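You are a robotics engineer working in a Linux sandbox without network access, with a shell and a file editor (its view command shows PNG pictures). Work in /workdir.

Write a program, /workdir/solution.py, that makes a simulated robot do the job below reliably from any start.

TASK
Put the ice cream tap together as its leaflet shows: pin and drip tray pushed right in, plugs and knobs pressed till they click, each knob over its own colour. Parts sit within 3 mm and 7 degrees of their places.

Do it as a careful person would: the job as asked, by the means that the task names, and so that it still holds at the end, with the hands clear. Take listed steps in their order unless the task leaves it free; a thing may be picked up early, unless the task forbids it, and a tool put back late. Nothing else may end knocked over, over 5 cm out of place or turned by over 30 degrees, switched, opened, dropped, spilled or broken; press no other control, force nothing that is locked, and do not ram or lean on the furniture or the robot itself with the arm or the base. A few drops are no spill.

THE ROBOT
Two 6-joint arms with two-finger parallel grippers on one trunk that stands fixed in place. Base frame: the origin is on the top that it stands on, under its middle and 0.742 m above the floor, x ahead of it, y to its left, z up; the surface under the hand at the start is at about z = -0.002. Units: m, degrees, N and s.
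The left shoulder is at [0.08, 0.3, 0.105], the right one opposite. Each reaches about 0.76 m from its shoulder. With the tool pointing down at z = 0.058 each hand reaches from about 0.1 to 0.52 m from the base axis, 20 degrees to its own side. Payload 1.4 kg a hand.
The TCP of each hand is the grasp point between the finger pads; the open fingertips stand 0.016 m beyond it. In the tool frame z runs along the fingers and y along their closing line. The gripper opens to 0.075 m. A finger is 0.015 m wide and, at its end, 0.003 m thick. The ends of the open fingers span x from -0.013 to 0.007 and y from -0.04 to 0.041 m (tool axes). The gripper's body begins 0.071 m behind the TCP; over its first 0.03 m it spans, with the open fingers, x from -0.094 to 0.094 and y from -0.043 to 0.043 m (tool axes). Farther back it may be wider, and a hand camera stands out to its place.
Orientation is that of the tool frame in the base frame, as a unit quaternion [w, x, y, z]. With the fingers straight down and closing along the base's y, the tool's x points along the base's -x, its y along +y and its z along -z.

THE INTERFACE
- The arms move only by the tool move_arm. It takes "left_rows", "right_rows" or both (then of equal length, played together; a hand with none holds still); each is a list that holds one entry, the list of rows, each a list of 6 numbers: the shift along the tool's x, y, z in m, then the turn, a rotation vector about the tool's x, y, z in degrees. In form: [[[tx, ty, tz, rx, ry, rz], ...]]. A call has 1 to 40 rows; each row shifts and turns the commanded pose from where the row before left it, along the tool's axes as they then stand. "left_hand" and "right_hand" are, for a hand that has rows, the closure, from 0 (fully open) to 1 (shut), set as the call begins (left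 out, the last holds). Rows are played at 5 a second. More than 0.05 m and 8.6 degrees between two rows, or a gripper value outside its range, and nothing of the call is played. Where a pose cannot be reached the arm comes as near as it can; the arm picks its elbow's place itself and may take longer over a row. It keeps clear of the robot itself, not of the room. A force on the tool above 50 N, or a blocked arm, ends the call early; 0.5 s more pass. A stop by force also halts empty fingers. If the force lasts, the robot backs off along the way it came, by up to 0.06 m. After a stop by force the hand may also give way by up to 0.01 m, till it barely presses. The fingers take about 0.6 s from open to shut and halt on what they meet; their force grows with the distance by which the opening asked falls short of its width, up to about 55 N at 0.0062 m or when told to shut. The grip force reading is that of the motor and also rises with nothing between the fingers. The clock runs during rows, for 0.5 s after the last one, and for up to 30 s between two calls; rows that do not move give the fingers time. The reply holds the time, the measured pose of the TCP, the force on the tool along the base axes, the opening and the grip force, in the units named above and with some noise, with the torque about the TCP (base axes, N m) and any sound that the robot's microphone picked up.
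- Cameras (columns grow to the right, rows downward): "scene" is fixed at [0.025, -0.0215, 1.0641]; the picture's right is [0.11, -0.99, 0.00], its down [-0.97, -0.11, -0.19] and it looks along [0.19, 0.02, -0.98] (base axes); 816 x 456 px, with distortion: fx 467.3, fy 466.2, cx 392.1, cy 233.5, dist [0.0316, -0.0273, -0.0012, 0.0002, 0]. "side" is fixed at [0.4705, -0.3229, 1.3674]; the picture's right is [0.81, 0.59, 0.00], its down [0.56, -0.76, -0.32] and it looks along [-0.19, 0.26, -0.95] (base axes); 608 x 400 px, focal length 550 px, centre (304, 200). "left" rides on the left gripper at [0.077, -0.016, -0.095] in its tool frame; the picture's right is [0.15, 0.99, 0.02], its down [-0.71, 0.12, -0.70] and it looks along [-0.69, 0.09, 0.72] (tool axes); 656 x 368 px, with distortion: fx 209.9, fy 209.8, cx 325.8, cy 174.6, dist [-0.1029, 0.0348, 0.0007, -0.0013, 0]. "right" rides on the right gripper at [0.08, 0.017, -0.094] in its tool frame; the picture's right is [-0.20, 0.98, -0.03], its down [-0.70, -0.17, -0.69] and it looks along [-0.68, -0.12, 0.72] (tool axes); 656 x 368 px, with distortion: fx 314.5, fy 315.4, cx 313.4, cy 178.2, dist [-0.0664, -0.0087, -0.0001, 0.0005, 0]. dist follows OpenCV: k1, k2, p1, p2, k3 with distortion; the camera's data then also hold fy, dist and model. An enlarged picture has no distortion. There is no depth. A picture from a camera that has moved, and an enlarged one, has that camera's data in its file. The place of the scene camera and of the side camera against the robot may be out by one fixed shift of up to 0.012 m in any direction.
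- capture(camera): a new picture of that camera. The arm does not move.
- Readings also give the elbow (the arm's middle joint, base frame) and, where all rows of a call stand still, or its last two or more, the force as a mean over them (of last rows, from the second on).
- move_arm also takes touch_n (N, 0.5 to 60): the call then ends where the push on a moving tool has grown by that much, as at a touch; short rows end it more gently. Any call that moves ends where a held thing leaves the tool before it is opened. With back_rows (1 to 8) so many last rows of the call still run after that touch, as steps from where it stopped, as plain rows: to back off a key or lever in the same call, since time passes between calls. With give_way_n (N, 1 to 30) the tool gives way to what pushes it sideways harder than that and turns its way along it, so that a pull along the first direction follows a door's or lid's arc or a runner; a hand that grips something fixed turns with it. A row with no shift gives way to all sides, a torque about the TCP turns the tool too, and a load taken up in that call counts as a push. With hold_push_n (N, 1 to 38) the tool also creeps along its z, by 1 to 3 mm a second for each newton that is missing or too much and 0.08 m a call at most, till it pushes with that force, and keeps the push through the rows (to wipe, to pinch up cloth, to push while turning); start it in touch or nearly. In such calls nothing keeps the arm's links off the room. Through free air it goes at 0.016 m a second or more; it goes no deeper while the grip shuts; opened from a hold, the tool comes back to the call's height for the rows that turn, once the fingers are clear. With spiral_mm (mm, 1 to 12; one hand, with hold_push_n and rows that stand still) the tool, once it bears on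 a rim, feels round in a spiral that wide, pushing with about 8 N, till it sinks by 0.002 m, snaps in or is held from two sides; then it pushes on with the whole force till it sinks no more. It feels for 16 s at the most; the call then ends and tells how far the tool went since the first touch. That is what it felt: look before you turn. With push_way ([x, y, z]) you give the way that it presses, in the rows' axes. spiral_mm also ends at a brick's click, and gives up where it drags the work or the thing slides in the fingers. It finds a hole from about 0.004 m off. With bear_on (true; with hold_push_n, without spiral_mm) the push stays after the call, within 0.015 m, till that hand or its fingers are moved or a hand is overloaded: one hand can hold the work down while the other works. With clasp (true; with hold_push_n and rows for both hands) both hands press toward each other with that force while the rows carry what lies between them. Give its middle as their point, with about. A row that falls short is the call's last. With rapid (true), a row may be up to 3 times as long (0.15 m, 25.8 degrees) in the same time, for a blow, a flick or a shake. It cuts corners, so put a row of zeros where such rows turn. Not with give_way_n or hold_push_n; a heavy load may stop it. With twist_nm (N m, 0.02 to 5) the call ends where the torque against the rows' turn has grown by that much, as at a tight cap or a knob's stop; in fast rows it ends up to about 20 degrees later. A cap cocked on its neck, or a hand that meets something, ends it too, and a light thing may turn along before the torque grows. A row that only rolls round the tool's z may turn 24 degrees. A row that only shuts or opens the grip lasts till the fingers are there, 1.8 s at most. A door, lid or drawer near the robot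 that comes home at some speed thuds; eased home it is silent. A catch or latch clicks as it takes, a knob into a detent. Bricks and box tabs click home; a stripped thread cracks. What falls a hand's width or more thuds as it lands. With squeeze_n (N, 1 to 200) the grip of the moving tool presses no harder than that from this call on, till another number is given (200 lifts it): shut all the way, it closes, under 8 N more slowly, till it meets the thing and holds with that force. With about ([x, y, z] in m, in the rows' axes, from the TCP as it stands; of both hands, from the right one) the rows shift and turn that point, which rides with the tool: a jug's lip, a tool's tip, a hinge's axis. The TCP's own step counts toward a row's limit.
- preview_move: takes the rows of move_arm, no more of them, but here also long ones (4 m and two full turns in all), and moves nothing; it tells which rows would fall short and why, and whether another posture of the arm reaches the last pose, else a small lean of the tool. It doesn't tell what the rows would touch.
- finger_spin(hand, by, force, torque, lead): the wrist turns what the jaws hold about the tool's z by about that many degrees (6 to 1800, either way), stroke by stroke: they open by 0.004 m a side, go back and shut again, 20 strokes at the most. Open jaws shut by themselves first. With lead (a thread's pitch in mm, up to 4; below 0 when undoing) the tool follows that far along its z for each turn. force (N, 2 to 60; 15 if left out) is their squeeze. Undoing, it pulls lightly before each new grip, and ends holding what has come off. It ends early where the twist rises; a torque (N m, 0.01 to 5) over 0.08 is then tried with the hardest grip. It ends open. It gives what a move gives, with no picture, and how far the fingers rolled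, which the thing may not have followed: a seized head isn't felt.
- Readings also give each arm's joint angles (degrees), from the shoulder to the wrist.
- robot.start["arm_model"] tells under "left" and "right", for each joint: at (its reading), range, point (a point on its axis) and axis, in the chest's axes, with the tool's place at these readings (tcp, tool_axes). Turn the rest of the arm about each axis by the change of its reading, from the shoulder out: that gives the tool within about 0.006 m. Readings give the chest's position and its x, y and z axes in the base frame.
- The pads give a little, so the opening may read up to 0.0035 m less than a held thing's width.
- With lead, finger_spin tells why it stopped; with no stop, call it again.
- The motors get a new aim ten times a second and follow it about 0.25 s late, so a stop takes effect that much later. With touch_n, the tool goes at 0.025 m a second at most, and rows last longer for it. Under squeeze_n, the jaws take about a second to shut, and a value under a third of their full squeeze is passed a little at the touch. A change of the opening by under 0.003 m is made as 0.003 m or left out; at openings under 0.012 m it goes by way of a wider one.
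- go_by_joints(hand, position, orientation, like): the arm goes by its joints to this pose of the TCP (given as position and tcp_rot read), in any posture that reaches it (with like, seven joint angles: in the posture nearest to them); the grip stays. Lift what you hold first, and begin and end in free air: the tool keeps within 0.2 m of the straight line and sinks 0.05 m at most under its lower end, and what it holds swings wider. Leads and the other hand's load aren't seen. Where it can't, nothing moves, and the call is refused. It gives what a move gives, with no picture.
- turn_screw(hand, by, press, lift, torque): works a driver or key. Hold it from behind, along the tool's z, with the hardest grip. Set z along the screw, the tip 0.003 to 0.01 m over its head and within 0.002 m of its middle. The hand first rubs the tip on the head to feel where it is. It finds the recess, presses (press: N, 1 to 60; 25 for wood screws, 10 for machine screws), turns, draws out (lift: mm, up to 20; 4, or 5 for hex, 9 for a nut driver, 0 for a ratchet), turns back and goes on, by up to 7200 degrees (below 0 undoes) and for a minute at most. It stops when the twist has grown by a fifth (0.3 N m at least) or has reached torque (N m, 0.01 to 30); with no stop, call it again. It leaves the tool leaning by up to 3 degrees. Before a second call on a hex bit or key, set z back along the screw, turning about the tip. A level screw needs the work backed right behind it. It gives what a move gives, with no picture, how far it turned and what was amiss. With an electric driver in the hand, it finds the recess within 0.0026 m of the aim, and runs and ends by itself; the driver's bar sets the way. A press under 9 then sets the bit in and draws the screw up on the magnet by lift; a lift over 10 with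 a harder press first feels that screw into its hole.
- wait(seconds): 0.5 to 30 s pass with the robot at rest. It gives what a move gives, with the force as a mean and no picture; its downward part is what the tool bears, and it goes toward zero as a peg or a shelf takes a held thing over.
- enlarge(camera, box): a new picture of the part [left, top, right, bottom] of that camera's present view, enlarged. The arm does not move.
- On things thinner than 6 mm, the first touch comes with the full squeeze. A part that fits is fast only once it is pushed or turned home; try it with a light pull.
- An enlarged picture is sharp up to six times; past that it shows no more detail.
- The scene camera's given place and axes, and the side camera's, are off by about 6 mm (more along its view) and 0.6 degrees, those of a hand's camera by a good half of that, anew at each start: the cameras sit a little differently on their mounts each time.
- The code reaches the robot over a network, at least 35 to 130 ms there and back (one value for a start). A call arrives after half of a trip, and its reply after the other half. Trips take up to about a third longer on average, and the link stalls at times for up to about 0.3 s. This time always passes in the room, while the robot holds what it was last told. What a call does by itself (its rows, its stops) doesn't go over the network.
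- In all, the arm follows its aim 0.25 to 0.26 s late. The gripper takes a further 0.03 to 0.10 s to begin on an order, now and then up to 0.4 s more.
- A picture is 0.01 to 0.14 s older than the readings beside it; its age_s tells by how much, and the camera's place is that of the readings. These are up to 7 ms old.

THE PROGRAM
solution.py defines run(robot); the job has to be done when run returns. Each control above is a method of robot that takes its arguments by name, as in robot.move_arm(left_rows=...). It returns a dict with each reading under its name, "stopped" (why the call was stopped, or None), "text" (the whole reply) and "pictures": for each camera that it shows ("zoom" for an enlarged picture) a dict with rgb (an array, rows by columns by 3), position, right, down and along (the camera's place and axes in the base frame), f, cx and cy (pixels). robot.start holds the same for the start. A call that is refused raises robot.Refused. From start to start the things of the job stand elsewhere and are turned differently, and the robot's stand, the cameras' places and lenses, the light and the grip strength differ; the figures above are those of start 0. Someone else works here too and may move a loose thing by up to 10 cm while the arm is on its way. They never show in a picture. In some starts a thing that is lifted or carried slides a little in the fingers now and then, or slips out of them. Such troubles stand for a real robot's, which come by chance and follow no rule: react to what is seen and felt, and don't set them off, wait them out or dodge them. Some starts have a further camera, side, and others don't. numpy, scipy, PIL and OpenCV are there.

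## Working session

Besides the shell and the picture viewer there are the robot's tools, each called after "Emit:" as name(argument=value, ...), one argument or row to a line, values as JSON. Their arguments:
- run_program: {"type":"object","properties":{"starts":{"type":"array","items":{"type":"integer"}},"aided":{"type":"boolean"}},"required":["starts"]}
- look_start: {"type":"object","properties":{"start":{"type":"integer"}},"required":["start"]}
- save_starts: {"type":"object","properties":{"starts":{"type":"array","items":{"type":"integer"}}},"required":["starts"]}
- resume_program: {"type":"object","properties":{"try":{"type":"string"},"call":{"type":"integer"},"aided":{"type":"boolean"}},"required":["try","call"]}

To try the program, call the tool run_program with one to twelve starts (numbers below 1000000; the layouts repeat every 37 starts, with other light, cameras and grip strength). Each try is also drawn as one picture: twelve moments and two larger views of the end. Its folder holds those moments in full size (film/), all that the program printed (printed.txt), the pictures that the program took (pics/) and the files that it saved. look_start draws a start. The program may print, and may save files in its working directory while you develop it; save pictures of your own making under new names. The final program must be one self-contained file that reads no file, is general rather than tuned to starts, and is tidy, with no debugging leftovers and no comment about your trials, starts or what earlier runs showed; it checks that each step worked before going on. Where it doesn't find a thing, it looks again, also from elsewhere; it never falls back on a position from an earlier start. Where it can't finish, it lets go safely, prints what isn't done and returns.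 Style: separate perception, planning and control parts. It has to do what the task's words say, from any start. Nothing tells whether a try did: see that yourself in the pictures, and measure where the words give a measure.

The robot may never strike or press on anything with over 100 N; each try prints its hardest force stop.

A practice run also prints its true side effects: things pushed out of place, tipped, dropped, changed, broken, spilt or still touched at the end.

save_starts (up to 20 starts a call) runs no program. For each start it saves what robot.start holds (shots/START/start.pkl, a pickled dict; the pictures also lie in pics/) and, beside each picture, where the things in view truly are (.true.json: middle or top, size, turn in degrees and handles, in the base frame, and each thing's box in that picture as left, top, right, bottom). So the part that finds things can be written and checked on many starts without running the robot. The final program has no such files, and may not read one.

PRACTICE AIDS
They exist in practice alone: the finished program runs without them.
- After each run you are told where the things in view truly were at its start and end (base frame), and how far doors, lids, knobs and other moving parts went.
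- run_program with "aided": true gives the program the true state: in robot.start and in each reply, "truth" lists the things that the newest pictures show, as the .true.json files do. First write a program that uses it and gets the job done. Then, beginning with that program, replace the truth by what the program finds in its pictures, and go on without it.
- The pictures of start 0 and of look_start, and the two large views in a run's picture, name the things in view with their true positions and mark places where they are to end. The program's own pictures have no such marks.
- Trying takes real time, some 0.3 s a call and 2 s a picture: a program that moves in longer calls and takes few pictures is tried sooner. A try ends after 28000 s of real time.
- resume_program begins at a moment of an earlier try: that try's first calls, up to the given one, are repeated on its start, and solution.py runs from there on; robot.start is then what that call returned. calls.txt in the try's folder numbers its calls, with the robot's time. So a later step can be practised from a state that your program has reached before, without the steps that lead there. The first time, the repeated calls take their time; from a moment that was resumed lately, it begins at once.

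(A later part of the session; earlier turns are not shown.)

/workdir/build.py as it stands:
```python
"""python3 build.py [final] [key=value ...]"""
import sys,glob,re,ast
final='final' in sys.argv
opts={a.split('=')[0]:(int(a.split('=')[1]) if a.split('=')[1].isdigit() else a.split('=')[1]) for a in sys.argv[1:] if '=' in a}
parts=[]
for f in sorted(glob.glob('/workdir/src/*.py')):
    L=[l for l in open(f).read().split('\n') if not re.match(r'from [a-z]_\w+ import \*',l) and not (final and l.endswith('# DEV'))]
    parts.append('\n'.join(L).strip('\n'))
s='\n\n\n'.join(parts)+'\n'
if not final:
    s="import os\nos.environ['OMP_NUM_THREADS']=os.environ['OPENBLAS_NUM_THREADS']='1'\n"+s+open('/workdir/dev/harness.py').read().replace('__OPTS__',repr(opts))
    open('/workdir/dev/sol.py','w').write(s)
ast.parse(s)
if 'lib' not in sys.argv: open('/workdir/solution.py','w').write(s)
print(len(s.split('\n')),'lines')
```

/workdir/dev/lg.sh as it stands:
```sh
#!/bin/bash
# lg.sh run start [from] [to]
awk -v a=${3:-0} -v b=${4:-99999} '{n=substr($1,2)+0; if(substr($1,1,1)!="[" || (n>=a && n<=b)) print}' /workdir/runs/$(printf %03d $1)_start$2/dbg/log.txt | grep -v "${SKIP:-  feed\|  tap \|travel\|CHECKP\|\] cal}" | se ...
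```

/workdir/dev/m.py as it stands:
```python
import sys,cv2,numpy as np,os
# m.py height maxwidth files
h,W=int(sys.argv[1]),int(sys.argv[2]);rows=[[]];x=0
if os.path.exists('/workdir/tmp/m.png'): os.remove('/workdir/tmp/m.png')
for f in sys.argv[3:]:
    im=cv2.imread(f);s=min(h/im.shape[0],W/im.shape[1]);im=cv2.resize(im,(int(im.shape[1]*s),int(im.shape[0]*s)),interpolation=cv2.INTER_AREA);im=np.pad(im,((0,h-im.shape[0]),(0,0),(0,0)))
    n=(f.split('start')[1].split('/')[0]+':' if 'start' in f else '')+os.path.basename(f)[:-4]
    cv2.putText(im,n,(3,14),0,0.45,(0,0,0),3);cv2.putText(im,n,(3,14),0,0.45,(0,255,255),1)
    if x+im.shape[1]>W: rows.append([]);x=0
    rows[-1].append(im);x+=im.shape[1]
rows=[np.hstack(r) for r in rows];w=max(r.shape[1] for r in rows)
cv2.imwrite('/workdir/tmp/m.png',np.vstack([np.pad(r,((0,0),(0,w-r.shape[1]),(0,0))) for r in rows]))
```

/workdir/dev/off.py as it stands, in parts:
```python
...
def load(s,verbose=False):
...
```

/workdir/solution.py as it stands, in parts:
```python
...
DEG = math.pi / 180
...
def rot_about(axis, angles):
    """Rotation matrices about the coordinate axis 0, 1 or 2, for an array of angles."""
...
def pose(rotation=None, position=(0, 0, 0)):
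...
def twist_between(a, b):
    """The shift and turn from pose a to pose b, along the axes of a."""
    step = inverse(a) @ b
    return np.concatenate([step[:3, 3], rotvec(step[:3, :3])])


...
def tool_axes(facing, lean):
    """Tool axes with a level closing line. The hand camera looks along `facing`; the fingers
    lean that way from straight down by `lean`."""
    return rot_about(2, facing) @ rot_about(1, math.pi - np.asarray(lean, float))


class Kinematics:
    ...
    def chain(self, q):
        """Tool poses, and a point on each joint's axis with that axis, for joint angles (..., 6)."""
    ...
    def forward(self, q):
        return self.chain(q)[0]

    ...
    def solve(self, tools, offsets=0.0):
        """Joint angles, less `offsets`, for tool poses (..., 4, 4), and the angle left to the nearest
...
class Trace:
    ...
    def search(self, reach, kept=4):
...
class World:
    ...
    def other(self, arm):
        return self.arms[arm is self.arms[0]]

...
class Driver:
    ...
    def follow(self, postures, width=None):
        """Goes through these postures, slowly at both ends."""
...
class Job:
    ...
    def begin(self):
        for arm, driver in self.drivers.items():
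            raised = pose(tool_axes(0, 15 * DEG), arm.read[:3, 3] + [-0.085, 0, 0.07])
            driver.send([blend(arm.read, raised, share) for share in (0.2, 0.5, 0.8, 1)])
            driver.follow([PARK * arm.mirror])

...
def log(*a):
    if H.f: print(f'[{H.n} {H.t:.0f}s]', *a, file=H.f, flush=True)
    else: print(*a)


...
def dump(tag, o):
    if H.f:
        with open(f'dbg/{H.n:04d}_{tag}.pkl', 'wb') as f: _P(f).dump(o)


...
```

Emit:
run_program(
  starts=[0,2,5,7],
)

```text
start 0: the program ran to its end; ended at 566 s after 254 calls; force stops 0; side effects: ice valve0 was dropped, not set down; picture: runs/013_start0/film.png
truly, at the start (base frame, m): draw valve middle [0.157, 0.192, 0.041], turned -23.0 degrees; draw lever middle [0.191, 0.241, 0.03], turned 77.0 degrees; draw valve middle [0.434, 0.16, 0.041], turned 148.0 degrees; draw lever middle [0.126, -0.024, 0.03], turned -4.0 degrees; draw valve middle [0.331, -0.132, 0.041], turned 38.0 degrees; draw lever middle [0.505, -0.099, 0.03], turned -20.0 degrees; pivot pin middle [0.385, -0.19, 0.005], turned -172.0 degrees; drip tray middle [0.228, 0.001, 0.008], turned -73.0 degrees; lever knob middle [0.44, 0.299, 0.015], turned 136.0 degrees; lever knob middle [0.286, 0.232, 0.011], turned 29.0 degrees; lever knob middle [0.248, 0.164, 0.011], turned 163.0 degrees; bleed plug middle [0.197, -0.158, 0.017], turned 73.0 degrees; bleed plug middle [0.37, 0.171, 0.008], turned -67.0 degrees; spindle nut middle [0.287, 0.335, 0.009], turned 130.0 degrees; sump filter middle [0.356, 0.428, 0.026], turned 149.0 degrees; pump roller middle [0.301, -0.432, 0.055], turned 138.0 degrees
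truly, at the end (base frame, m): draw valve middle [0.089, 0.142, 0.011], turned -56.0 degrees; draw lever middle [0.191, 0.241, 0.03], turned 77.0 degrees; draw valve middle [0.434, 0.16, 0.041], turned 148.0 degrees; draw lever middle [0.126, -0.024, 0.03], turned -4.0 degrees; draw valve middle [0.396, -0.033, 0.102], turned -17.0 degrees; draw lever middle [0.505, -0.099, 0.03], turned -20.0 degrees; pivot pin middle [0.385, -0.19, 0.005], turned -172.0 degrees; drip tray middle [0.228, 0.001, 0.008], turned -73.0 degrees; lever knob middle [0.44, 0.299, 0.015], turned 136.0 degrees; lever knob middle [0.286, 0.232, 0.011], turned 29.0 degrees; lever knob middle [0.248, 0.164, 0.011], turned 163.0 degrees; bleed plug middle [0.197, -0.158, 0.017], turned 73.0 degrees; bleed plug middle [0.37, 0.171, 0.008], turned -67.0 degrees; thumb nut middle [0.242, -0.41, 0.1], turned -42.0 degrees; pump cover middle [0.286, -0.449, 0.074], turned -42.0 degrees; thumb nut middle [0.33, -0.488, 0.1], turned -42.0 degrees
Setback: the right arm was stopped: stopped in row 4 (right hand): the held thing left the tool; the commanded pose is now the measured one
Setback: the left arm was stopped: stopped in row 7 (left hand): the held thing left the tool; the commanded pose is now the measured one
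Setback: the left arm was stopped: row 1 (row 1: the arm would meet the robot's body; short by 0.004 m and 0.0 degrees)

start 2: the program ran to its end; ended at 1104 s after 609 calls; force stops 0; side effects: none; picture: runs/013_start2/film.png
truly, at the start (base frame, m): draw valve middle [0.161, 0.088, 0.033], turned 163.0 degrees; draw lever middle [0.366, -0.194, 0.023], turned -79.0 degrees; draw valve middle [0.425, -0.192, 0.033], turned 36.0 degrees; draw lever middle [0.13, -0.167, 0.023], turned 35.0 degrees; draw valve middle [0.399, 0.167, 0.033], turned 121.0 degrees; draw lever middle [0.471, 0.059, 0.023], turned -56.0 degrees; pivot pin middle [0.365, -0.243, -0.003], turned -179.0 degrees; drip tray middle [0.146, -0.024, 0.001], turned 177.0 degrees; lever knob middle [0.195, 0.165, 0.003], turned -149.0 degrees; lever knob middle [0.369, 0.206, 0.003], turned -123.0 degrees; lever knob middle [0.342, 0.148, 0.003], turned 159.0 degrees; bleed plug middle [0.155, 0.244, 0.001], turned 155.0 degrees; bleed plug middle [0.237, 0.256, 0.001], turned 37.0 degrees; sump filter middle [0.399, 0.311, 0.021], turned 89.0 degrees; spindle nut middle [0.332, 0.284, 0.0], turned 62.0 degrees; rinse jet middle [0.415, 0.411, 0.0], turned 146.0 degrees
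truly, at the end (base frame, m): draw valve middle [0.372, -0.093, 0.095], turned 81.0 degrees; draw lever middle [0.366, -0.194, 0.023], turned -79.0 degrees; draw valve middle [0.371, -0.039, 0.095], turned 24.0 degrees; draw lever middle [0.13, -0.167, 0.023], turned 35.0 degrees; draw valve middle [0.37, 0.016, 0.095], turned 173.0 degrees; draw lever middle [0.471, 0.059, 0.023], turned -56.0 degrees; pivot pin middle [0.365, -0.243, -0.003], turned -179.0 degrees; drip tray middle [0.146, -0.024, 0.001], turned 177.0 degrees; lever knob middle [0.195, 0.165, 0.003], turned -149.0 degrees; lever knob middle [0.369, 0.206, 0.003], turned -123.0 degrees; lever knob middle [0.342, 0.148, 0.003], turned 159.0 degrees; bleed plug middle [0.155, 0.244, 0.001], turned 155.0 degrees; bleed plug middle [0.412, -0.092, 0.102], turned -92.0 degrees; thumb nut middle [0.218, -0.424, 0.09], turned -54.0 degrees; thumb nut middle [0.285, -0.518, 0.09], turned -54.0 degrees; pump cover middle [0.251, -0.471, 0.065], turned -54.0 degrees
Setback: the plug does not go home
Setback: the plug does not go home
Setback: the plug does not go home

start 5: the program ran to its end; ended at 765 s after 409 calls; force stops 0; side effects: none; picture: runs/013_start5/film.png
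truly, at the start (base frame, m): draw valve middle [0.268, 0.063, 0.039], turned -87.0 degrees; draw lever middle [0.177, 0.086, 0.029], turned -148.0 degrees; draw valve middle [0.418, -0.158, 0.039], turned -15.0 degrees; draw lever middle [0.46, 0.198, 0.029], turned -114.0 degrees; draw valve middle [0.511, 0.0, 0.039], turned -75.0 degrees; draw lever middle [0.367, 0.129, 0.029], turned -28.0 degrees; pivot pin middle [0.419, -0.242, 0.004], turned -162.0 degrees; drip tray middle [0.271, -0.089, 0.008], turned -78.0 degrees; lever knob middle [0.28, 0.118, 0.01], turned -168.0 degrees; lever knob middle [0.31, 0.156, 0.01], turned -49.0 degrees; lever knob middle [0.454, 0.14, 0.01], turned -131.0 degrees; bleed plug middle [0.243, 0.157, 0.008], turned -11.0 degrees; bleed plug middle [0.389, 0.248, 0.008], turned -32.0 degrees; sump filter middle [0.365, 0.316, 0.024], turned 131.0 degrees; thumb nut middle [0.391, -0.424, 0.101], turned -74.0 degrees; pump roller middle [0.339, -0.316, 0.01], turned 97.0 degrees
truly, at the end (base frame, m): draw valve middle [0.421, -0.078, 0.098], turned -107.0 degrees; draw lever middle [0.177, 0.086, 0.029], turned -148.0 degrees; draw valve middle [0.409, -0.027, 0.098], turned -89.0 degrees; draw lever middle [0.46, 0.198, 0.029], turned -114.0 degrees; draw valve middle [0.396, 0.023, 0.098], turned 14.0 degrees; draw lever middle [0.367, 0.129, 0.029], turned -28.0 degrees; pivot pin middle [0.419, -0.242, 0.004], turned -162.0 degrees; drip tray middle [0.271, -0.089, 0.008], turned -78.0 degrees; lever knob middle [0.28, 0.118, 0.01], turned -168.0 degrees; lever knob middle [0.31, 0.156, 0.01], turned -49.0 degrees; lever knob middle [0.454, 0.14, 0.01], turned -131.0 degrees; bleed plug middle [0.243, 0.157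, 0.008], turned -11.0 degrees; bleed plug middle [0.089, 0.113, 0.008], turned 45.0 degrees; thumb nut middle [0.391, -0.424, 0.101], turned -74.0 degrees; pump cover middle [0.408, -0.482, 0.075], turned -74.0 degrees; roller retainer middle [0.413, -0.48, 0.076], turned -74.0 degrees
Setback: no free way for the left arm
Setback: the left arm was stopped: row 1 (row 1: the arm would meet the robot's body; short by 0.006 m and 1.0 degrees)
Setback: the left arm was stopped: row 1 (row 1: the arm would meet the robot's body; short by 0.006 m and 0.0 degrees)

start 7: the program ran to its end; ended at 577 s after 357 calls; force stops 0; side effects: ice valve2 is still touched; picture: runs/013_start7/film.png
truly, at the start (base frame, m): draw valve middle [0.129, -0.004, 0.043], turned -144.0 degrees; draw lever middle [0.2, 0.015, 0.031], turned 111.0 degrees; draw valve middle [0.15, -0.068, 0.043], turned -97.0 degrees; draw lever middle [0.381, -0.384, 0.031], turned -70.0 degrees; draw valve middle [0.131, -0.148, 0.043], turned -176.0 degrees; draw lever middle [0.324, 0.089, 0.031], turned -40.0 degrees; pivot pin middle [0.439, -0.314, 0.004], turned -174.0 degrees; drip tray middle [0.253, -0.128, 0.008], turned -80.0 degrees; lever knob middle [0.453, 0.119, 0.01], turned -30.0 degrees; lever knob middle [0.431, 0.072, 0.01], turned -103.0 degrees; lever knob middle [0.355, 0.026, 0.01], turned -89.0 degrees; bleed plug middle [0.27, 0.103, 0.008], turned 82.0 degrees; bleed plug middle [0.403, 0.197, 0.008], turned -25.0 degrees; sump filter middle [0.438, 0.25, 0.025], turned 61.0 degrees; rinse jet middle [0.359, 0.333, 0.006], turned 102.0 degrees; rinse jet middle [0.316, 0.293, 0.006], turned 62.0 degrees
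truly, at the end (base frame, m): draw valve middle [0.411, -0.056, 0.11], turned 84.0 degrees; draw lever middle [0.2, 0.015, 0.031], turned 111.0 degrees; draw valve middle [0.434, -0.172, 0.11], turned 178.0 degrees; draw lever middle [0.381, -0.384, 0.031], turned -70.0 degrees; draw valve middle [0.422, -0.115, 0.11], turned 168.0 degrees; draw lever middle [0.324, 0.089, 0.031], turned -40.0 degrees; pivot pin middle [0.439, -0.314, 0.004], turned -174.0 degrees; drip tray middle [0.253, -0.128, 0.008], turned -80.0 degrees; lever knob middle [0.453, 0.119, 0.01], turned -30.0 degrees; lever knob middle [0.431, 0.072, 0.01], turned -103.0 degrees; lever knob middle [0.355, 0.026, 0.01], turned -89.0 degrees; bleed plug middle [0.454, -0.048, 0.117], turned 104.0 degrees; bleed plug middle [0.403, 0.197, 0.008], turned -25.0 degrees; ice cream tap middle [0.406, -0.117, 0.07], turned -79.0 degrees; leaflet middle [0.649, -0.069, 0.13], turned -80.0 degrees; rinse arm middle [0.307, 0.372, 0.008], turned -170.0 degrees
Setback: the right arm was stopped: row 3 (row 3: the arm would meet the other arm; short by 0.003 m and 1.0 degrees)
Setback: the right arm was stopped: row 5 (row 5: joint 4 at its end (1 is at the shoulder); short by 0.011 m and 1.0 degrees)
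Setback: the right arm was stopped: row 1 (row 1: joint 4 at its end (1 is at the shoulder); short by 0.011 m and 0.0 degrees)
<run_path>.Setback: the right arm was stopped: row 1 (row 1: joint 4 at its end (1 is at the shoulder); short by 0.01 m and 0.0 degrees)
```

```bash
cd /workdir && W=200 dev/lg.sh 13 0 | head -60; echo; dev/lg.sh 13 2 250 460 | head -90
```

```text
[56 129s] stock [('drip ', 0.51), ('valve', 0.77), ('valve', 0.76), ('valve', 0.73), ('plug', 0.83), ('plug', 0.8), ('vanil', 0.72), ('berry', 0.76), ('cocoa', 0.8), ('pin', 0.67), ('lever', 0.63), ('
[56 129s] transfer valve [0. -55. 62.6] right 0.9 lean 30 False
[58 154s] recognise valve 0.73 0 [0.332 -0.136 0.039] (0.73, ([-1.2, 0. , 0. , 0. , 0.1, 2.4]))
[64 163s] picked valve miss 1.0 width 24.5
[67 166s] held 0.56 109 [-0.3 0.1 0.1 0.1 -0.3 -0.1]
[73 179s] held 0.6 158 [-0.5 0. 0.7 -0. 0.4 -0. ]
[73 179s] offset [61.059 1.829 1.437]
[74 181s] settled 0.5
[76 181s] held 0.65 156 [0.1 -0.1 -0. -0. -0. 0. ]
[76 181s] offset [55.087 0.413 0.052]
[95 200s] held 0.54 60 [-0. 0.1 -0.1 -0.1 0.1 -0. ]
[95 200s] offset [-0.177 0.36 0.182]
[102 207s] seated 0.62 83 [-0.744 0.297 0.063]
[102 207s] transfer valve [0. 0. 62.6] right 1.3 lean 40 False
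[105 216s] recognise valve 0.67 0 [0.164 0.19 0.04 ] (0.57, ([-1. , -0.6, 1.2, -0.1, 0.2, -1.7]))
[115 230s] picked valve miss 0.6 width 24.5
[117 232s] !! move_arm {'stopped': 'stopped in row 4 (right hand): the held thing left the tool; the commanded pose is now the measured one', 'stopped in row 4 (right hand)': 'the held thing left the 
[117 232s] SETBACK the right arm was stopped: stopped in row 4 (right hand): the held thing left the tool; the commanded pose is now the measured one
[122 247s] renewed [-0.32 -0.01 -0.07 0.42 -0.07 0.17]
[166 340s] stock [('valve', 0.77), ('drip ', 0.76), ('valve', 0.8), ('valve', 0.69), ('plug', 0.84), ('plug', 0.82), ('vanil', 0.71), ('berry', 0.75), ('cocoa', 0.8), ('pin', 0.63), ('lever', 0.62), (
[166 340s] transfer valve [0. 0. 62.6] left 5.4 lean -90 [0.208 -0.079 0.009]
[169 362s] recognise valve 0.75 1 [0.117 0.158 0.009] (0.75, ([-0.3, 0.1, 0.3, 0. , -0.1, 0. ]))
[175 370s] picked valve miss 0.5 width 24.8
[178 373s] held 0.51 49 [-1.1 -0.1 -0.2 -0. 1.4 0.3]
[179 376s] !! move_arm {'stopped': 'stopped in row 7 (left hand): the held thing left the tool; the commanded pose is now the measured one', 'heard': 'thud', 'stopped in row 7 (left hand)': 'the held 
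[179 376s] SETBACK the left arm was stopped: stopped in row 7 (left hand): the held thing left the tool; the commanded pose is now the measured one
[183 383s] renewed [-0.1 0.06 -0.68 -0.41 0.01 -0.01]
[227 477s] stock [('valve', 0.77), ('drip ', 0.64), ('valve', 0.77), ('valve', 0.43), ('plug', 0.81), ('plug', 0.81), ('vanil', 0.69), ('berry', 0.76), ('cocoa', 0.79), ('pin', 0.6), ('lever', 0.59), 
[231 504s] recognise valve 0.35 1 [0.064 0.12 0.008] (0.35, ([0.3, -1.2, -0. , -0.4, 0. , -0. ]))
[235 511s] recognise valve 0.04 1 [0.49 -0.267 0.009] None
[240 535s] recognise valve 0.68 1 [0.094 0.141 0.009] None
[240 535s] transfer valve [0. 0. 62.6] left 5.8 lean -100 [0.208 -0.087 0.009]
[244 549s] recognise valve 0.75 1 [0.096 0.141 0.01 ] (0.75, ([-0.1, 1.1, -1.1, 0.2, -0.1, -0. ]))
[248 555s] !! move_arm {'left hand out of reach, approached as far as the arm can': "row 1 (row 1: the arm would meet the robot's body; short by 0.004 m and 0.0 degrees)"}
[248 555s] SETBACK the left arm was stopped: row 1 (row 1: the arm would meet the robot's body; short by 0.004 m and 0.0 degrees)
[253 565s] renewed [0.71 0.49 -0.93 -0.22 -0.48 0.59]
[254 566s] END real 513 cpu 84 pics 84

[254 444s] held 0.61 95 [2.1 -0.1 -4.1 0.3 1.1 0.3]
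[254 444s] offset [44.608 1.98 0.952]
[258 449s] settled 0.8
[260 449s] held 0.66 93 [-0.2 0.4 -0.4 0.2 2.5 0.2]
[260 449s] offset [25.761 0.738 2.103]
[271 459s] held 0.72 73 [0.6 -0. -0.1 -0.1 -0.2 -0. ]
[271 459s] offset [8.255 0.282 0.232]
[278 466s] seated 0.7 79 [2.69 0.468 0.417]
[285 484s] seated 0.67 56 [3.109 0.161 0.517]
[294 494s] press 6 [-4.2 -3.1 1. ] [-0.2 -1.1 -5.9] [0.2 -0.3 -0.1]
[295 495s] press 12 [-0.3 -1.3 6.9] [-0.6 -1.9 -6.7] [0.4 0.1 -0.1]
[296 496s] press 18 [-1.7 -0.9 11.9] [-0.7 -2.9 -7.9] [0.6 0.4 -0.1]
[297 497s] !! move_arm {'heard': 'snap'}
[297 497s] press 24 [-1.6 0.4 19.9] [-1.8 -3.6 -11.3] [0.6 1. -0.2]
[298 498s] press 30 [-0.7 0.6 24.8] [-1.8 -3.6 -16. ] [0.8 1.6 -0.3]
[303 503s] seated 0.68 55 [1.926 0.15 0.259]
[309 510s] press 6 [2.9 1.5 5. ] [-1.5 -0.9 -5.4] [0.2 0.6 0. ]
[310 511s] press 12 [0.3 1.8 11.3] [-1.1 -2.1 -6.8] [0.3 0.6 0. ]
[311 512s] press 18 [4.6 2.5 20.5] [-1.3 -2.3 -7.6] [0.4 0.7 -0.1]
[312 513s] press 24 [2.1 2.2 24.7] [-2.8 -3.1 -10.1] [0.6 1.1 -0.2]
[313 515s] press 30 [2.6 2.7 29. ] [-3.2 -3.9 -15. ] [0.7 1.6 -0.2]
[314 516s] press 36 [2.3 1.4 38.1] [-3.3 -4.1 -15.7] [0.8 1.2 -0.2]
[315 517s] press 42 [1.4 2.4 42.5] [-3.7 -5.1 -16.9] [0.9 1.5 -0.2]
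[320 522s] seated 0.69 55 [1.886 0.314 0.532]
[327 530s] press 6 [-2. -1.4 2.5] [0. -0.7 -5.9] [0.2 -0.4 -0.1]
[328 531s] press 12 [-1. -0.9 7.2] [-0.1 -0.6 -6.9] [0.4 0.1 -0.2]
[329 532s] press 18 [-2.1 -0.7 13.7] [-0.2 -1. -7.7] [0.5 0.3 -0.3]
[330 534s] press 24 [-3.3 -0.9 20.3] [-1.2 -2.4 -9.7] [0.6 0.8 -0.2]
[331 535s] press 30 [0.6 0.6 26.7] [-1.9 -3.4 -14.9] [0.7 1.5 -0.2]
[332 536s] press 36 [-0.6 1. 34.4] [-2. -3.4 -15.8] [0.8 1.2 -0.3]
[333 538s] press 42 [-4.4 -0.8 36.8] [-2.5 -3.9 -16.8] [0.9 1.2 -0.3]
[334 539s] press 48 [-1.5 -0.1 45.7] [-2.5 -4.4 -17.7] [1. 1.3 -0.4]
[339 544s] seated 0.69 55 [1.861 0.412 0.762]
[339 544s] SETBACK the plug does not go home
[388 647s] stock [('valve', 0.72), ('valve', 0.71), ('valve', 0.68), ('plug', 0.78), ('drip ', 0.49), ('plug', 0.76), ('vanil', 0.65), ('berry', 0.61), ('cocoa', 0.75), (
[392 678s] recognise drip tray 0.6 0 [0.15 -0.027 -0. ] (0.35, ([-1.2, 16.1, 0.1, 0.1, -0.1, 0.1]))
[396 686s] recognise lever 0.21 3 [0.221 0.373 0.002] (0.17, ([7.6, -10.1, 11.8, -54.4, -77.6, -54.4]))
[400 697s] recognise lever 0.26 2 [0.339 0.284 0. ] None
[404 708s] recognise lever 0.2 1 [0.179 -0.379 0. ] None
[408 717s] recognise lever 0.23 3 [0.222 0.374 0.002] None
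[412 731s] recognise lever 0.24 2 [0.095 0.347 0. ] None
[417 745s] seated 0.66 55 [1.872 0.468 0.856]
[425 754s] press 6 [-3.9 -3.1 0.7] [0.2 -0.8 -6.2] [0.2 -0.3 -0.1]
[426 755s] press 12 [-1.9 -1.9 7.6] [0.1 -0.9 -7. ] [0.3 -0.1 -0.2]
[427 757s] press 18 [-4.9 -3.5 14.5] [-0.2 -1.4 -8.2] [0.5 0.2 -0.2]
[428 758s] press 24 [-4.7 -3.6 18.9] [-1.3 -2.6 -9.9] [0.6 0.7 -0.3]
[429 759s] press 30 [-2.5 -1.5 25.6] [-1.7 -2.9 -15. ] [0.7 1.2 -0.3]
[434 764s] seated 0.64 55 [1.873 0.595 0.977]
[441 771s] press 6 [-3.9 -1.7 1.5] [0.2 -1.1 -6. ] [0.1 -0.2 -0.1]
[442 773s] press 12 [-2. -1.7 7.3] [-0.3 -0.7 -6.9] [0.3 0.1 -0.2]
[443 774s] press 18 [-0.5 0.9 15.3] [-0.4 -1.4 -7.7] [0.5 0.3 -0.2]
[444 775s] press 24 [-1.9 0.1 20.5] [-1.5 -2.7 -10.5] [0.6 0.9 -0.2]
[445 776s] press 30 [-0.8 0.2 25.5] [-2. -3. -14.9] [0.6 1.3 -0.3]
[446 778s] press 36 [-0.9 -1.1 34. ] [-2.2 -3.4 -15.9] [0.8 1.3 -0.4]
[447 779s] press 42 [-1.8 -0.2 41.1] [-2.3 -4. -16.6] [0.8 1.6 -0.4]
[452 784s] seated 0.64 55 [1.966 0.789 1.225]
[459 791s] press 6 [-0.6 -0.6 3.3] [0.5 -0.3 -6.1] [0.1 -0.4 -0.1]
[460 793s] press 12 [0.1 0.2 9.4] [0.4 -0.7 -7.1] [0.3 -0.1 -0.2]
```

```bash
cd /workdir && for n in 115 116 117; do sed -n "${n}p" runs/013_start0/dbg/calls.txt | sed 's/.*right_position/pos/; s/right_joint angles.*//; s/right_//g'; done; for n in 175 176 177 179; do sed -n "${n}p" runs/013_start0/dbg/calls.txt | sed 's/.*left_position/pos/; s/left_joint angles.*//; s/left_//g'; done; for s in 2 5 7; do dev/lg.sh 13 $s | grep "held\|transfer\|picked\|SETB" | head -34 | cut -c1-110; done; python3 dev/m.py 330 1500 runs/013_start0/dbg/0105_rec.jpg runs/013_start0/dbg/0169_rec.jpg runs/013_start0/dbg/0178_held.jpg runs/013_start2/dbg/02{54,60}_held.jpg runs/013_start2/dbg/0303_seated.jpg
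```

```text
pos: [0.1582, 0.1841, 0.0845] | tcp_rot: [-0.173, 0.787, -0.511, -0.299] | force: [-0.1, 0.0, 0.1] | mean force: [0.25, -0.55, 0.01] | torque: [0.02, -0.01, 0.02] | width: 0.0245 | finger_force: 55.5 | 
pos: [0.1593, 0.1801, 0.0987] | tcp_rot: [-0.167, 0.787, -0.514, -0.297] | force: [-0.3, 0.4, -2.3] | torque: [0.02, -0.01, 0.02] | width: 0.0245 | finger_force: 54.9 | 
pos: [0.1617, 0.1809, 0.1258] | tcp_rot: [-0.179, 0.788, -0.508, -0.299] | force: [-0.6, 0.0, -0.6] | torque: [0.01, -0.05, -0.02] | width: 0.0 | finger_force: 29.3 | 
pos: [0.0871, 0.147, 0.0208] | tcp_rot: [-0.014, -0.304, 0.952, 0.019] | force: [1.2, -1.7, 2.3] | mean force: [0.57, -0.8, 1.33] | torque: [-0.01, 0.03, 0.01] | width: 0.0248 | finger_force: 55.0 | 
pos: [0.0862, 0.1516, 0.0403] | tcp_rot: [-0.015, -0.302, 0.953, 0.025] | force: [-1.2, -0.3, -2.8] | torque: [-0.05, -0.01, 0.02] | width: 0.0248 | finger_force: 55.3 | 
pos: [0.0875, 0.1488, 0.061] | tcp_rot: [-0.015, -0.306, 0.952, 0.02] | force: [1.0, 0.7, -2.7] | torque: [-0.03, 0.0, -0.02] | width: 0.0248 | finger_force: 55.1 | 
pos: [0.0886, 0.1488, 0.1473] | tcp_rot: [-0.005, -0.309, 0.95, -0.039] | force: [0.2, 0.5, -1.0] | torque: [-0.04, 0.0, 0.0] | width: 0.0 | finger_force: 39.1 | 
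[81 214s] transfer valve [0. -55. 62.6] right 0.8 lean 30 False
[92 241s] picked valve miss 1.0 width 24.6
[95 243s] held 0.58 96 [-0.6 0.1 -0.4 0.5 -0.2 -0.3]
[101 256s] held 0.55 144 [0.3 0.3 -0.4 0.1 -0.2 -0.1]
[105 259s] held 0.51 150 [0.1 0. -0.1 0. 0. -0. ]
[124 277s] held 0.46 58 [-0.2 -0.1 -0.1 -0.1 0.1 0.1]
[131 283s] transfer valve [0. 0. 62.6] right 1.3 lean 30 False
[140 296s] picked valve miss 0.5 width 24.6
[143 299s] held 0.61 94 [0.4 -0. 0.3 -0.3 -0.2 0.2]
[150 316s] held 0.54 141 [0. 0. -0.2 0.1 -0.1 -0.1]
[155 320s] held 0.51 151 [0.1 0.1 -0.2 0. 0.1 -0. ]
[174 338s] held 0.47 60 [0. 0. -0. -0.1 0.2 0. ]
[181 345s] transfer valve [0. 55. 62.6] left 1.0 lean 30 False
[192 359s] picked valve miss 3.3 width 24.6
[195 362s] held 0.56 99 [-0.4 0.8 0.5 0.8 -0. -0.2]
[203 379s] held 0.59 135 [0.2 0.1 -0.6 -0.3 0.1 0.2]
[207 382s] held 0.62 135 [0.2 -0.1 -0.2 -0. -0.1 0. ]
[226 399s] held 0.52 42 [0.1 -0. -0.2 0. 0.2 -0. ]
[233 406s] transfer plug [40. -55. 90.9] right 3.4 lean -40 False
[245 426s] picked plug miss 0.8 width 20.5
[248 429s] held 0.43 44 [0.2 -0.2 1.7 -0.2 1.5 -0.2]
[254 444s] held 0.61 95 [2.1 -0.1 -4.1 0.3 1.1 0.3]
[260 449s] held 0.66 93 [-0.2 0.4 -0.4 0.2 2.5 0.2]
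[271 459s] held 0.72 73 [0.6 -0. -0.1 -0.1 -0.2 -0. ]
[339 544s] SETBACK the plug does not go home
[471 806s] SETBACK the plug does not go home
[604 1093s] SETBACK the plug does not go home
[68 175s] transfer valve [0. 55. 62.6] left 3.6 lean 40 False
[81 197s] picked valve miss 6.3 width 23.7
[84 200s] held 0.62 109 [-1.4 -0.3 1.7 0.4 0.2 -0.3]
[90 214s] held 0.55 143 [0.2 -0.2 -0.6 -0.1 0.2 0.2]
[95 218s] held 0.54 142 [0.2 -0. -0.2 0. -0.1 -0. ]
[114 235s] held 0.51 46 [0.2 -0.1 -0.2 0. 0.1 0. ]
[121 241s] transfer valve [0. 0. 62.6] right 1.4 lean 40 False
[129 252s] picked valve miss 0.5 width 23.5
[132 255s] held 0.53 100 [-0.3 0. 0.2 -0.5 -1.3 0.4]
[140 272s] held 0.6 140 [-1. -0. 1.4 0.3 1.1 -0.2]
[143 274s] held 0.61 139 [-0.1 0.1 0. 0. 0.2 -0. ]
[162 291s] held 0.52 46 [0.1 0.1 -0.1 -0. -0.1 -0. ]
[169 297s] transfer valve [0. -55. 62.6] right 1.0 lean 30 False
[179 310s] picked valve miss 1.1 width 23.5
[182 313s] held 0.55 99 [-0.8 0. -0.2 0.4 -0.5 -0.2]
[188 323s] held 0.56 136 [-0.3 0.3 0.5 0.1 0.4 -0.1]
[192 326s] held 0.59 132 [-0.1 -0.1 0.1 0. -0. -0. ]
[211 342s] held 0.43 39 [-0.3 0. 0.1 -0. 0.5 0. ]
[218 349s] transfer plug [40. -55. 90.9] left 7.1 lean -80 [0.114 0.101 0.004]
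[228 365s] picked plug miss 0.5 width 19.9
[231 367s] held 0.55 60 [-0.3 -0.3 -0.1 0. -0.3 0.5]
[235 374s] held 0.63 60 [0.1 -0. -0. 0. -0.2 0. ]
[246 386s] transfer plug [40. -55. 90.9] left 2.6 lean 70 False
[256 405s] picked plug miss 0.8 width 19.9
[259 407s] held 0.67 78 [0.3 -0.4 -0.3 -0.1 0.3 0.1]
[261 415s] SETBACK no free way for the left arm
[266 425s] held 0.69 82 [0.1 -0. -0.1 -0. -0.1 0. ]
[334 575s] transfer plug [40. -55. 90.9] left 3.2 lean 70 False
[342 593s] SETBACK the left arm was stopped: row 1 (row 1: the arm would meet the robot's body; short by 0.006
[395 731s] transfer plug [40. -55. 90.9] left 3.2 lean 70 False
[403 748s] SETBACK the left arm was stopped: row 1 (row 1: the arm would meet the robot's body; short by 0.006
[79 221s] transfer valve [0. -55. 62.6] right 0.7 lean 30 False
[87 242s] picked valve miss 1.1 width 26.7
[90 244s] held 0.5 95 [1.5 -0.1 -2.1 -0.5 -0.6 0.3]
[96 255s] held 0.58 145 [-0.2 0.1 0.4 0.1 0.4 -0.1]
[101 259s] held 0.6 148 [-0. -0.3 0. 0.1 0. -0. ]
[120 276s] held 0.5 60 [-0. 0.1 0.1 -0.1 -0. 0. ]
[127 282s] transfer valve [0. 0. 62.6] right 0.8 lean 30 False
[139 300s] picked valve miss 2.8 width 27.0
[142 302s] held 0.58 94 [0.1 0. -0.7 0.4 -0.2 -0.3]
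[149 312s] held 0.59 148 [-0.1 0.1 0.1 -0.1 0.2 0. ]
[153 315s] held 0.55 152 [-0.2 0. 0.2 -0. 0.3 0. ]
[172 332s] held 0.44 63 [-0.3 -0.2 0.3 -0.1 0.3 0.1]
[179 339s] transfer valve [0. 55. 62.6] right 1.0 lean 40 False
[188 356s] picked valve miss 1.1 width 27.0
[191 358s] held 0.61 99 [0.8 -0.1 -0.4 0.1 -0.3 -0.1]
[198 372s] held 0.55 147 [0.5 0.1 -0.9 -0.1 -0.3 0. ]
[207 379s] held 0.51 152 [-0.4 -0.3 0.4 0.1 0.3 -0. ]
[210 381s] held 0.56 150 [0. -0.2 -0. -0.1 0. 0.2]
[229 398s] held 0.41 57 [-0. 0. 0.1 -0.1 0.2 0.1]
[236 405s] transfer plug [40. 55. 90.9] left 7.1 lean -100 [0.166 0.098 0.004]
[245 423s] picked plug miss 0.8 width 22.8
[248 425s] held 0.6 95 [0.7 0.1 -1.1 -0. -1.1 0.1]
[253 438s] held 0.66 95 [0.1 0. -0.2 -0. 0.1 0.1]
[264 450s] transfer plug [40. 55. 90.9] left 2.1 lean 90 False
[275 470s] picked plug miss 0.8 width 22.8
[278 473s] held 0.73 110 [0.5 0.1 0.2 0. -0.3 0.3]
[286 492s] held 0.61 102 [-0.7 0.2 0.9 0. 0.1 -0.3]
[293 498s] held 0.63 86 [-0.1 -0. -0.5 0. 0. -0.1]
[304 507s] held 0.59 26 [0.4 0.1 0.3 0. -0.1 -0.1]
[346 562s] SETBACK the right arm was stopped: row 3 (row 3: the arm would meet the other arm; short by 0.003 m
[350 567s] SETBACK the right arm was stopped: row 5 (row 5: joint 4 at its end (1 is at the shoulder); short b
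[354 574s] SETBACK the right arm was stopped: row 1 (row 1: joint 4 at its end (1 is at the shoulder); short b
```

View /workdir/tmp/m.png

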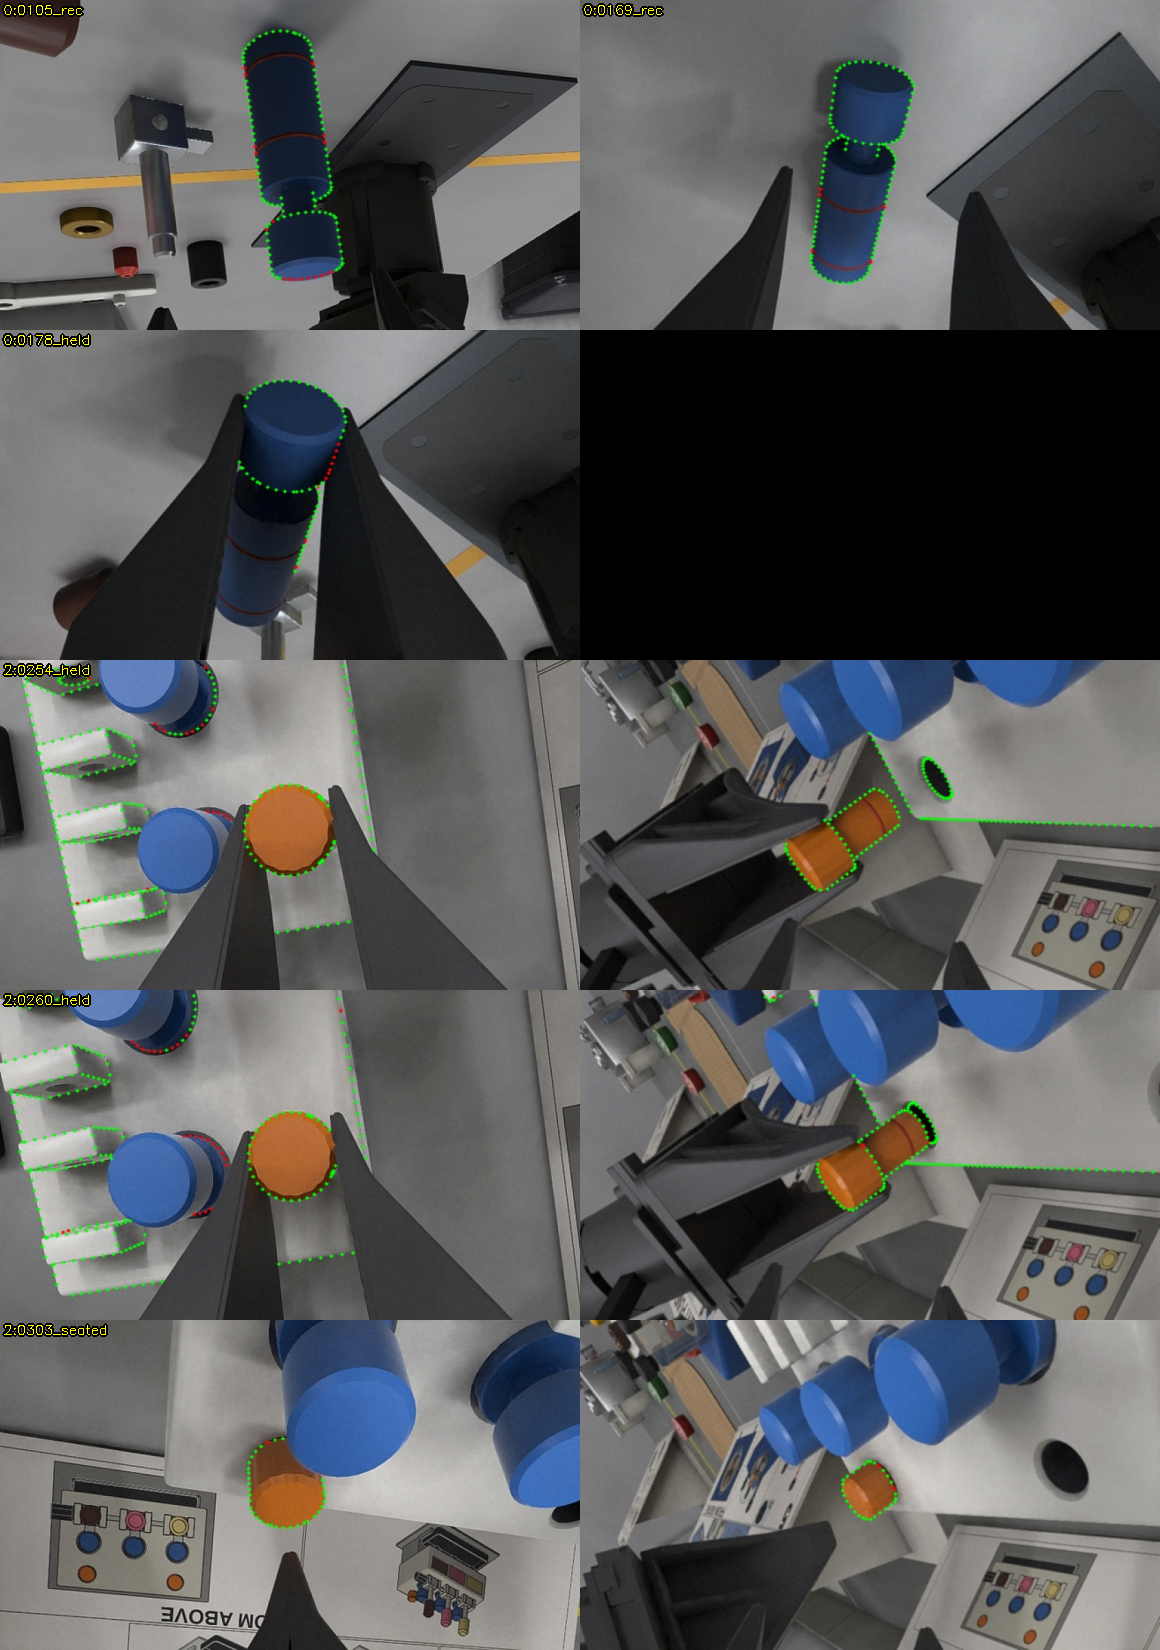

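```bash
cd /workdir && python3 build.py && cat >> solution.py <<'EOF'

def _run(robot):
    import re
    job = Job(robot); w = job.world; arm, other = w.arms; d = job.drivers[arm]; K = arm.kinematics
    job.begin(); rng = np.random.default_rng(0); out = []
    def preview(qs):
        P = K.forward(qs)
        rows = [(twist_between(a, b) / [1, 1, 1, DEG, DEG, DEG]).tolist() for a, b in zip([d.aim] + list(P), P)]
        return robot.robot.preview_move(left_rows=[rows])['text']
    def first(t):
        m = re.search(r'row (\d+): ([^;]*)', t)
        return (int(m.group(1)), m.group(2)) if m else (None, None)
    def probe(goal):
        q0 = d.aimed; s = np.arange(1, 41) / 40
        t = preview(q0 + s[:, None] * (goal - q0)); n, why = first(t)
        if len(out) < 6: log(t[:600])
        if n is None: out.append((q0, goal, None, other.q)); return
        if n > 1:
            s = np.r_[np.linspace(0, s[n - 2], 31)[1:], np.linspace(s[n - 2], s[n - 1], 11)[1:]]
            m, why2 = first(preview(q0 + s[:, None] * (goal - q0)))
            n, why = (m, why2) if m else (40, why)
        out.append((q0, q0 + s[n - 1] * (goal - q0), why, other.q))
    def goal_near(c, sd):
        while True:
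            T = pose(tool_axes(rng.uniform(0, 6.28), rng.uniform(0, 1.4)) @ rot_about(2, rng.uniform(0, 6.28)), c + rng.normal(0, 1, 3) * sd)
            q, room = K.solve(T)
            if room > 3 * DEG and T[2, 3] > 0 and abs(q[4]) < 78 * DEG: return q
    for k in range(110): probe(goal_near(np.array([0.03, 0.02, 0.12]), np.array([.04, .07, .13])))
    for k in range(60): probe(goal_near(np.array([0.08, 0.28, 0.05]), np.array([.05, .06, .06])))
    for k in range(24):
        g = np.array([0, 10, 0, 40, 0, 0]) * DEG + rng.normal(0, .15, 6); j = k % 6
        g[j] = (K.low[j] - .05, K.high[j] + .05)[k // 6 % 2]; probe(g)
    for q in (None, [40, 15, -20, 60, 20, 35], [20, 0, 0, 70, -50, -80], [10, 20, -10, 50, 60, 0]):
        if q: job.drivers[other].follow([np.array(q) * DEG])
        T, P, _ = other.kinematics.chain(other.q)
        for k in range(45): probe(goal_near([T[:3, 3], P[4], P[3], P[2], P[0]][k % 5], np.array([.05, .05, .05])))
    pickle.dump((out, K.__dict__, other.kinematics.__dict__), open('data.pkl', 'wb'))
EOF
```

```text
2561 lines
```

Emit:
run_program(
  starts=[0],
)

```text
start 0: the program ran to its end; ended at 137 s after 640 calls; force stops 0; side effects: none; picture: runs/014_start0/film.png
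truly, at the start (base frame, m): draw valve middle [0.157, 0.192, 0.041], turned -23.0 degrees; draw lever middle [0.191, 0.241, 0.03], turned 77.0 degrees; draw valve middle [0.434, 0.16, 0.041], turned 148.0 degrees; draw lever middle [0.126, -0.024, 0.03], turned -4.0 degrees; draw valve middle [0.331, -0.132, 0.041], turned 38.0 degrees; draw lever middle [0.505, -0.099, 0.03], turned -20.0 degrees; pivot pin middle [0.385, -0.19, 0.005], turned -172.0 degrees; drip tray middle [0.228, 0.001, 0.008], turned -73.0 degrees; lever knob middle [0.44, 0.299, 0.015], turned 136.0 degrees; lever knob middle [0.286, 0.232, 0.011], turned 29.0 degrees; lever knob middle [0.248, 0.164, 0.011], turned 163.0 degrees; bleed plug middle [0.197, -0.158, 0.017], turned 73.0 degrees; bleed plug middle [0.37, 0.171, 0.008], turned -67.0 degrees; spindle nut middle [0.287, 0.335, 0.009], turned 130.0 degrees; sump filter middle [0.356, 0.428, 0.026], turned 149.0 degrees; pump roller middle [0.301, -0.432, 0.055], turned 138.0 degrees
truly, at the end (base frame, m): draw valve middle [0.157, 0.192, 0.041], turned -23.0 degrees; draw lever middle [0.191, 0.241, 0.03], turned 77.0 degrees; draw valve middle [0.434, 0.16, 0.041], turned 148.0 degrees; draw lever middle [0.126, -0.024, 0.03], turned -4.0 degrees; draw valve middle [0.331, -0.132, 0.041], turned 38.0 degrees; draw lever middle [0.505, -0.099, 0.03], turned -20.0 degrees; pivot pin middle [0.385, -0.19, 0.005], turned -172.0 degrees; drip tray middle [0.228, 0.001, 0.008], turned -73.0 degrees; lever knob middle [0.44, 0.299, 0.015], turned 136.0 degrees; lever knob middle [0.286, 0.232, 0.011], turned 29.0 degrees; lever knob middle [0.248, 0.164, 0.011], turned 163.0 degrees; bleed plug middle [0.197, -0.158, 0.017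], turned 73.0 degrees; bleed plug middle [0.37, 0.171, 0.008], turned -67.0 degrees; ice cream tap middle [0.371, 0.017, 0.065], turned -79.0 degrees; leaflet middle [0.622, 0.066, 0.131], turned -79.0 degrees; rinse jet middle [0.296, 0.419, 0.007], turned 143.0 degrees
```

```bash
cd /workdir && cut -c1-420 runs/014_start0/dbg/log.txt | head -20; python3 -c "
import pickle,collections,numpy as np
o,K,_=pickle.load(open('runs/014_start0/data.pkl','rb'));print(collections.Counter(x[2] for x in o));print(K['low']*57.3,K['high']*57.3,K)
for x in o:
    if x[2] and 'meet' not in x[2]: print((x[1]*57.296).round(1),x[2][:25])
" | head -50
```

```text
[4 9s] left hand would fall short: row 39, 40 (row 39: the arm would meet the robot's body; short by 0.009 m and 2.0 degrees; no clear posture reaches the last pose from here; it does with the tool turned by [2.0, 14.0, -5.0] degrees about the base axes)
[4 9s] left hand would fall short: row 38, 39, 40 (row 38: the arm would meet the robot's body; short by 0.015 m and 3.0 degrees; no clear posture reaches the last pose from here)
[4 9s] every row is in reach
[4 9s] every row is in reach
[4 9s] left hand would fall short: row 33, 34, 35, 36, 37, 38, 39, 40 (row 33: the arm would meet the robot's body; short by 0.005 m and 1.0 degrees; no clear posture reaches the last pose from here)
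[4 9s] every row is in reach
[7 125s] END real 140 cpu 10 pics 0
Counter({"the arm would meet the robot's body": 123, 'the arm would meet the other arm': 120, None: 115, 'joint 2 at its end (1 is at the shoulder)': 4, 'joint 5 at its end (1 is at the shoulder)': 4, 'joint 6 at its end (1 is at the shoulder)': 4, 'joint 4 at its end (1 is at the shoulder)': 2, 'joint 1 at its end (1 is at the shoulder)': 2})
[-173.01274342  -88.0064822   -88.0064822   -88.0064822   -88.0064822
 -118.00869204] [148.01090189 118.00869204  85.00626122  88.0064822   88.0064822
 118.00869204] {'signs': array([-1.,  1.,  1.,  1.,  1., -1.]), 'low': array([-3.01941961, -1.53588974, -1.53588974, -1.53588974, -1.53588974,
       -2.05948852]), 'high': array([2.58308729, 2.05948852, 1.48352986, 1.53588974, 1.53588974,
       2.05948852]), 'base': array([0.0599, 0.3   , 0.105 ]), 'shoulder': np.float64(0.0200009943583926), 'upper': np.float64(0.2640365158609752), 'fore': array([ 0.24503878, -0.        ,  0.05999235]), 'wrist': np.float64(0.07396897787371076), 'grip': array([0.04401285, 0.        , 0.16635875])}
[ -1.9 -89.2  -7.8  49.4   6.2  13.7] joint 2 at its end (1 is 
[  3.8  26.8   3.4 -90.9  -0.6   2.4] joint 4 at its end (1 is 
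[ -6.2   0.8  -4.6  36.9 -90.9  18.8] joint 5 at its end (1 is 
[  -1.5    7.5   10.9   47.8   -6.2 -120.9] joint 6 at its end (1 is 
[148.3   2.4  -1.1  46.8   7.7  -6.2] joint 1 at its end (1 is 
[ 10.5 119.   -7.7  38.4  15.6   3.4] joint 2 at its end (1 is 
[ 3.2 -2.3 -5.4 24.  90.9 -5.8] joint 5 at its end (1 is 
[ -3.8  11.1   3.1  57.7   0.2 120.9] joint 6 at its end (1 is 
[  8.4 -89.2   2.5  49.9 -11.2  -5.6] joint 2 at its end (1 is 
[  8.5   8.3   2.8 -90.9   3.9  -3.3] joint 4 at its end (1 is 
[-14.5  -5.6  -8.4  46.7 -90.9  10.1] joint 5 at its end (1 is 
[  -1.5   12.     6.5   33.2   -0.2 -120.9] joint 6 at its end (1 is 
[148.3  16.5   1.   47.1   7.2   3.4] joint 1 at its end (1 is 
[  6.9 119.  -11.1  52.8  -3.2   5.5] joint 2 at its end (1 is 
[ 4.2 -6.6 -3.4 52.5 90.9  7.4] joint 5 at its end (1 is 
[ -7.6   8.7  22.7  45.8  11.3 120.9] joint 6 at its end (1 is 
```

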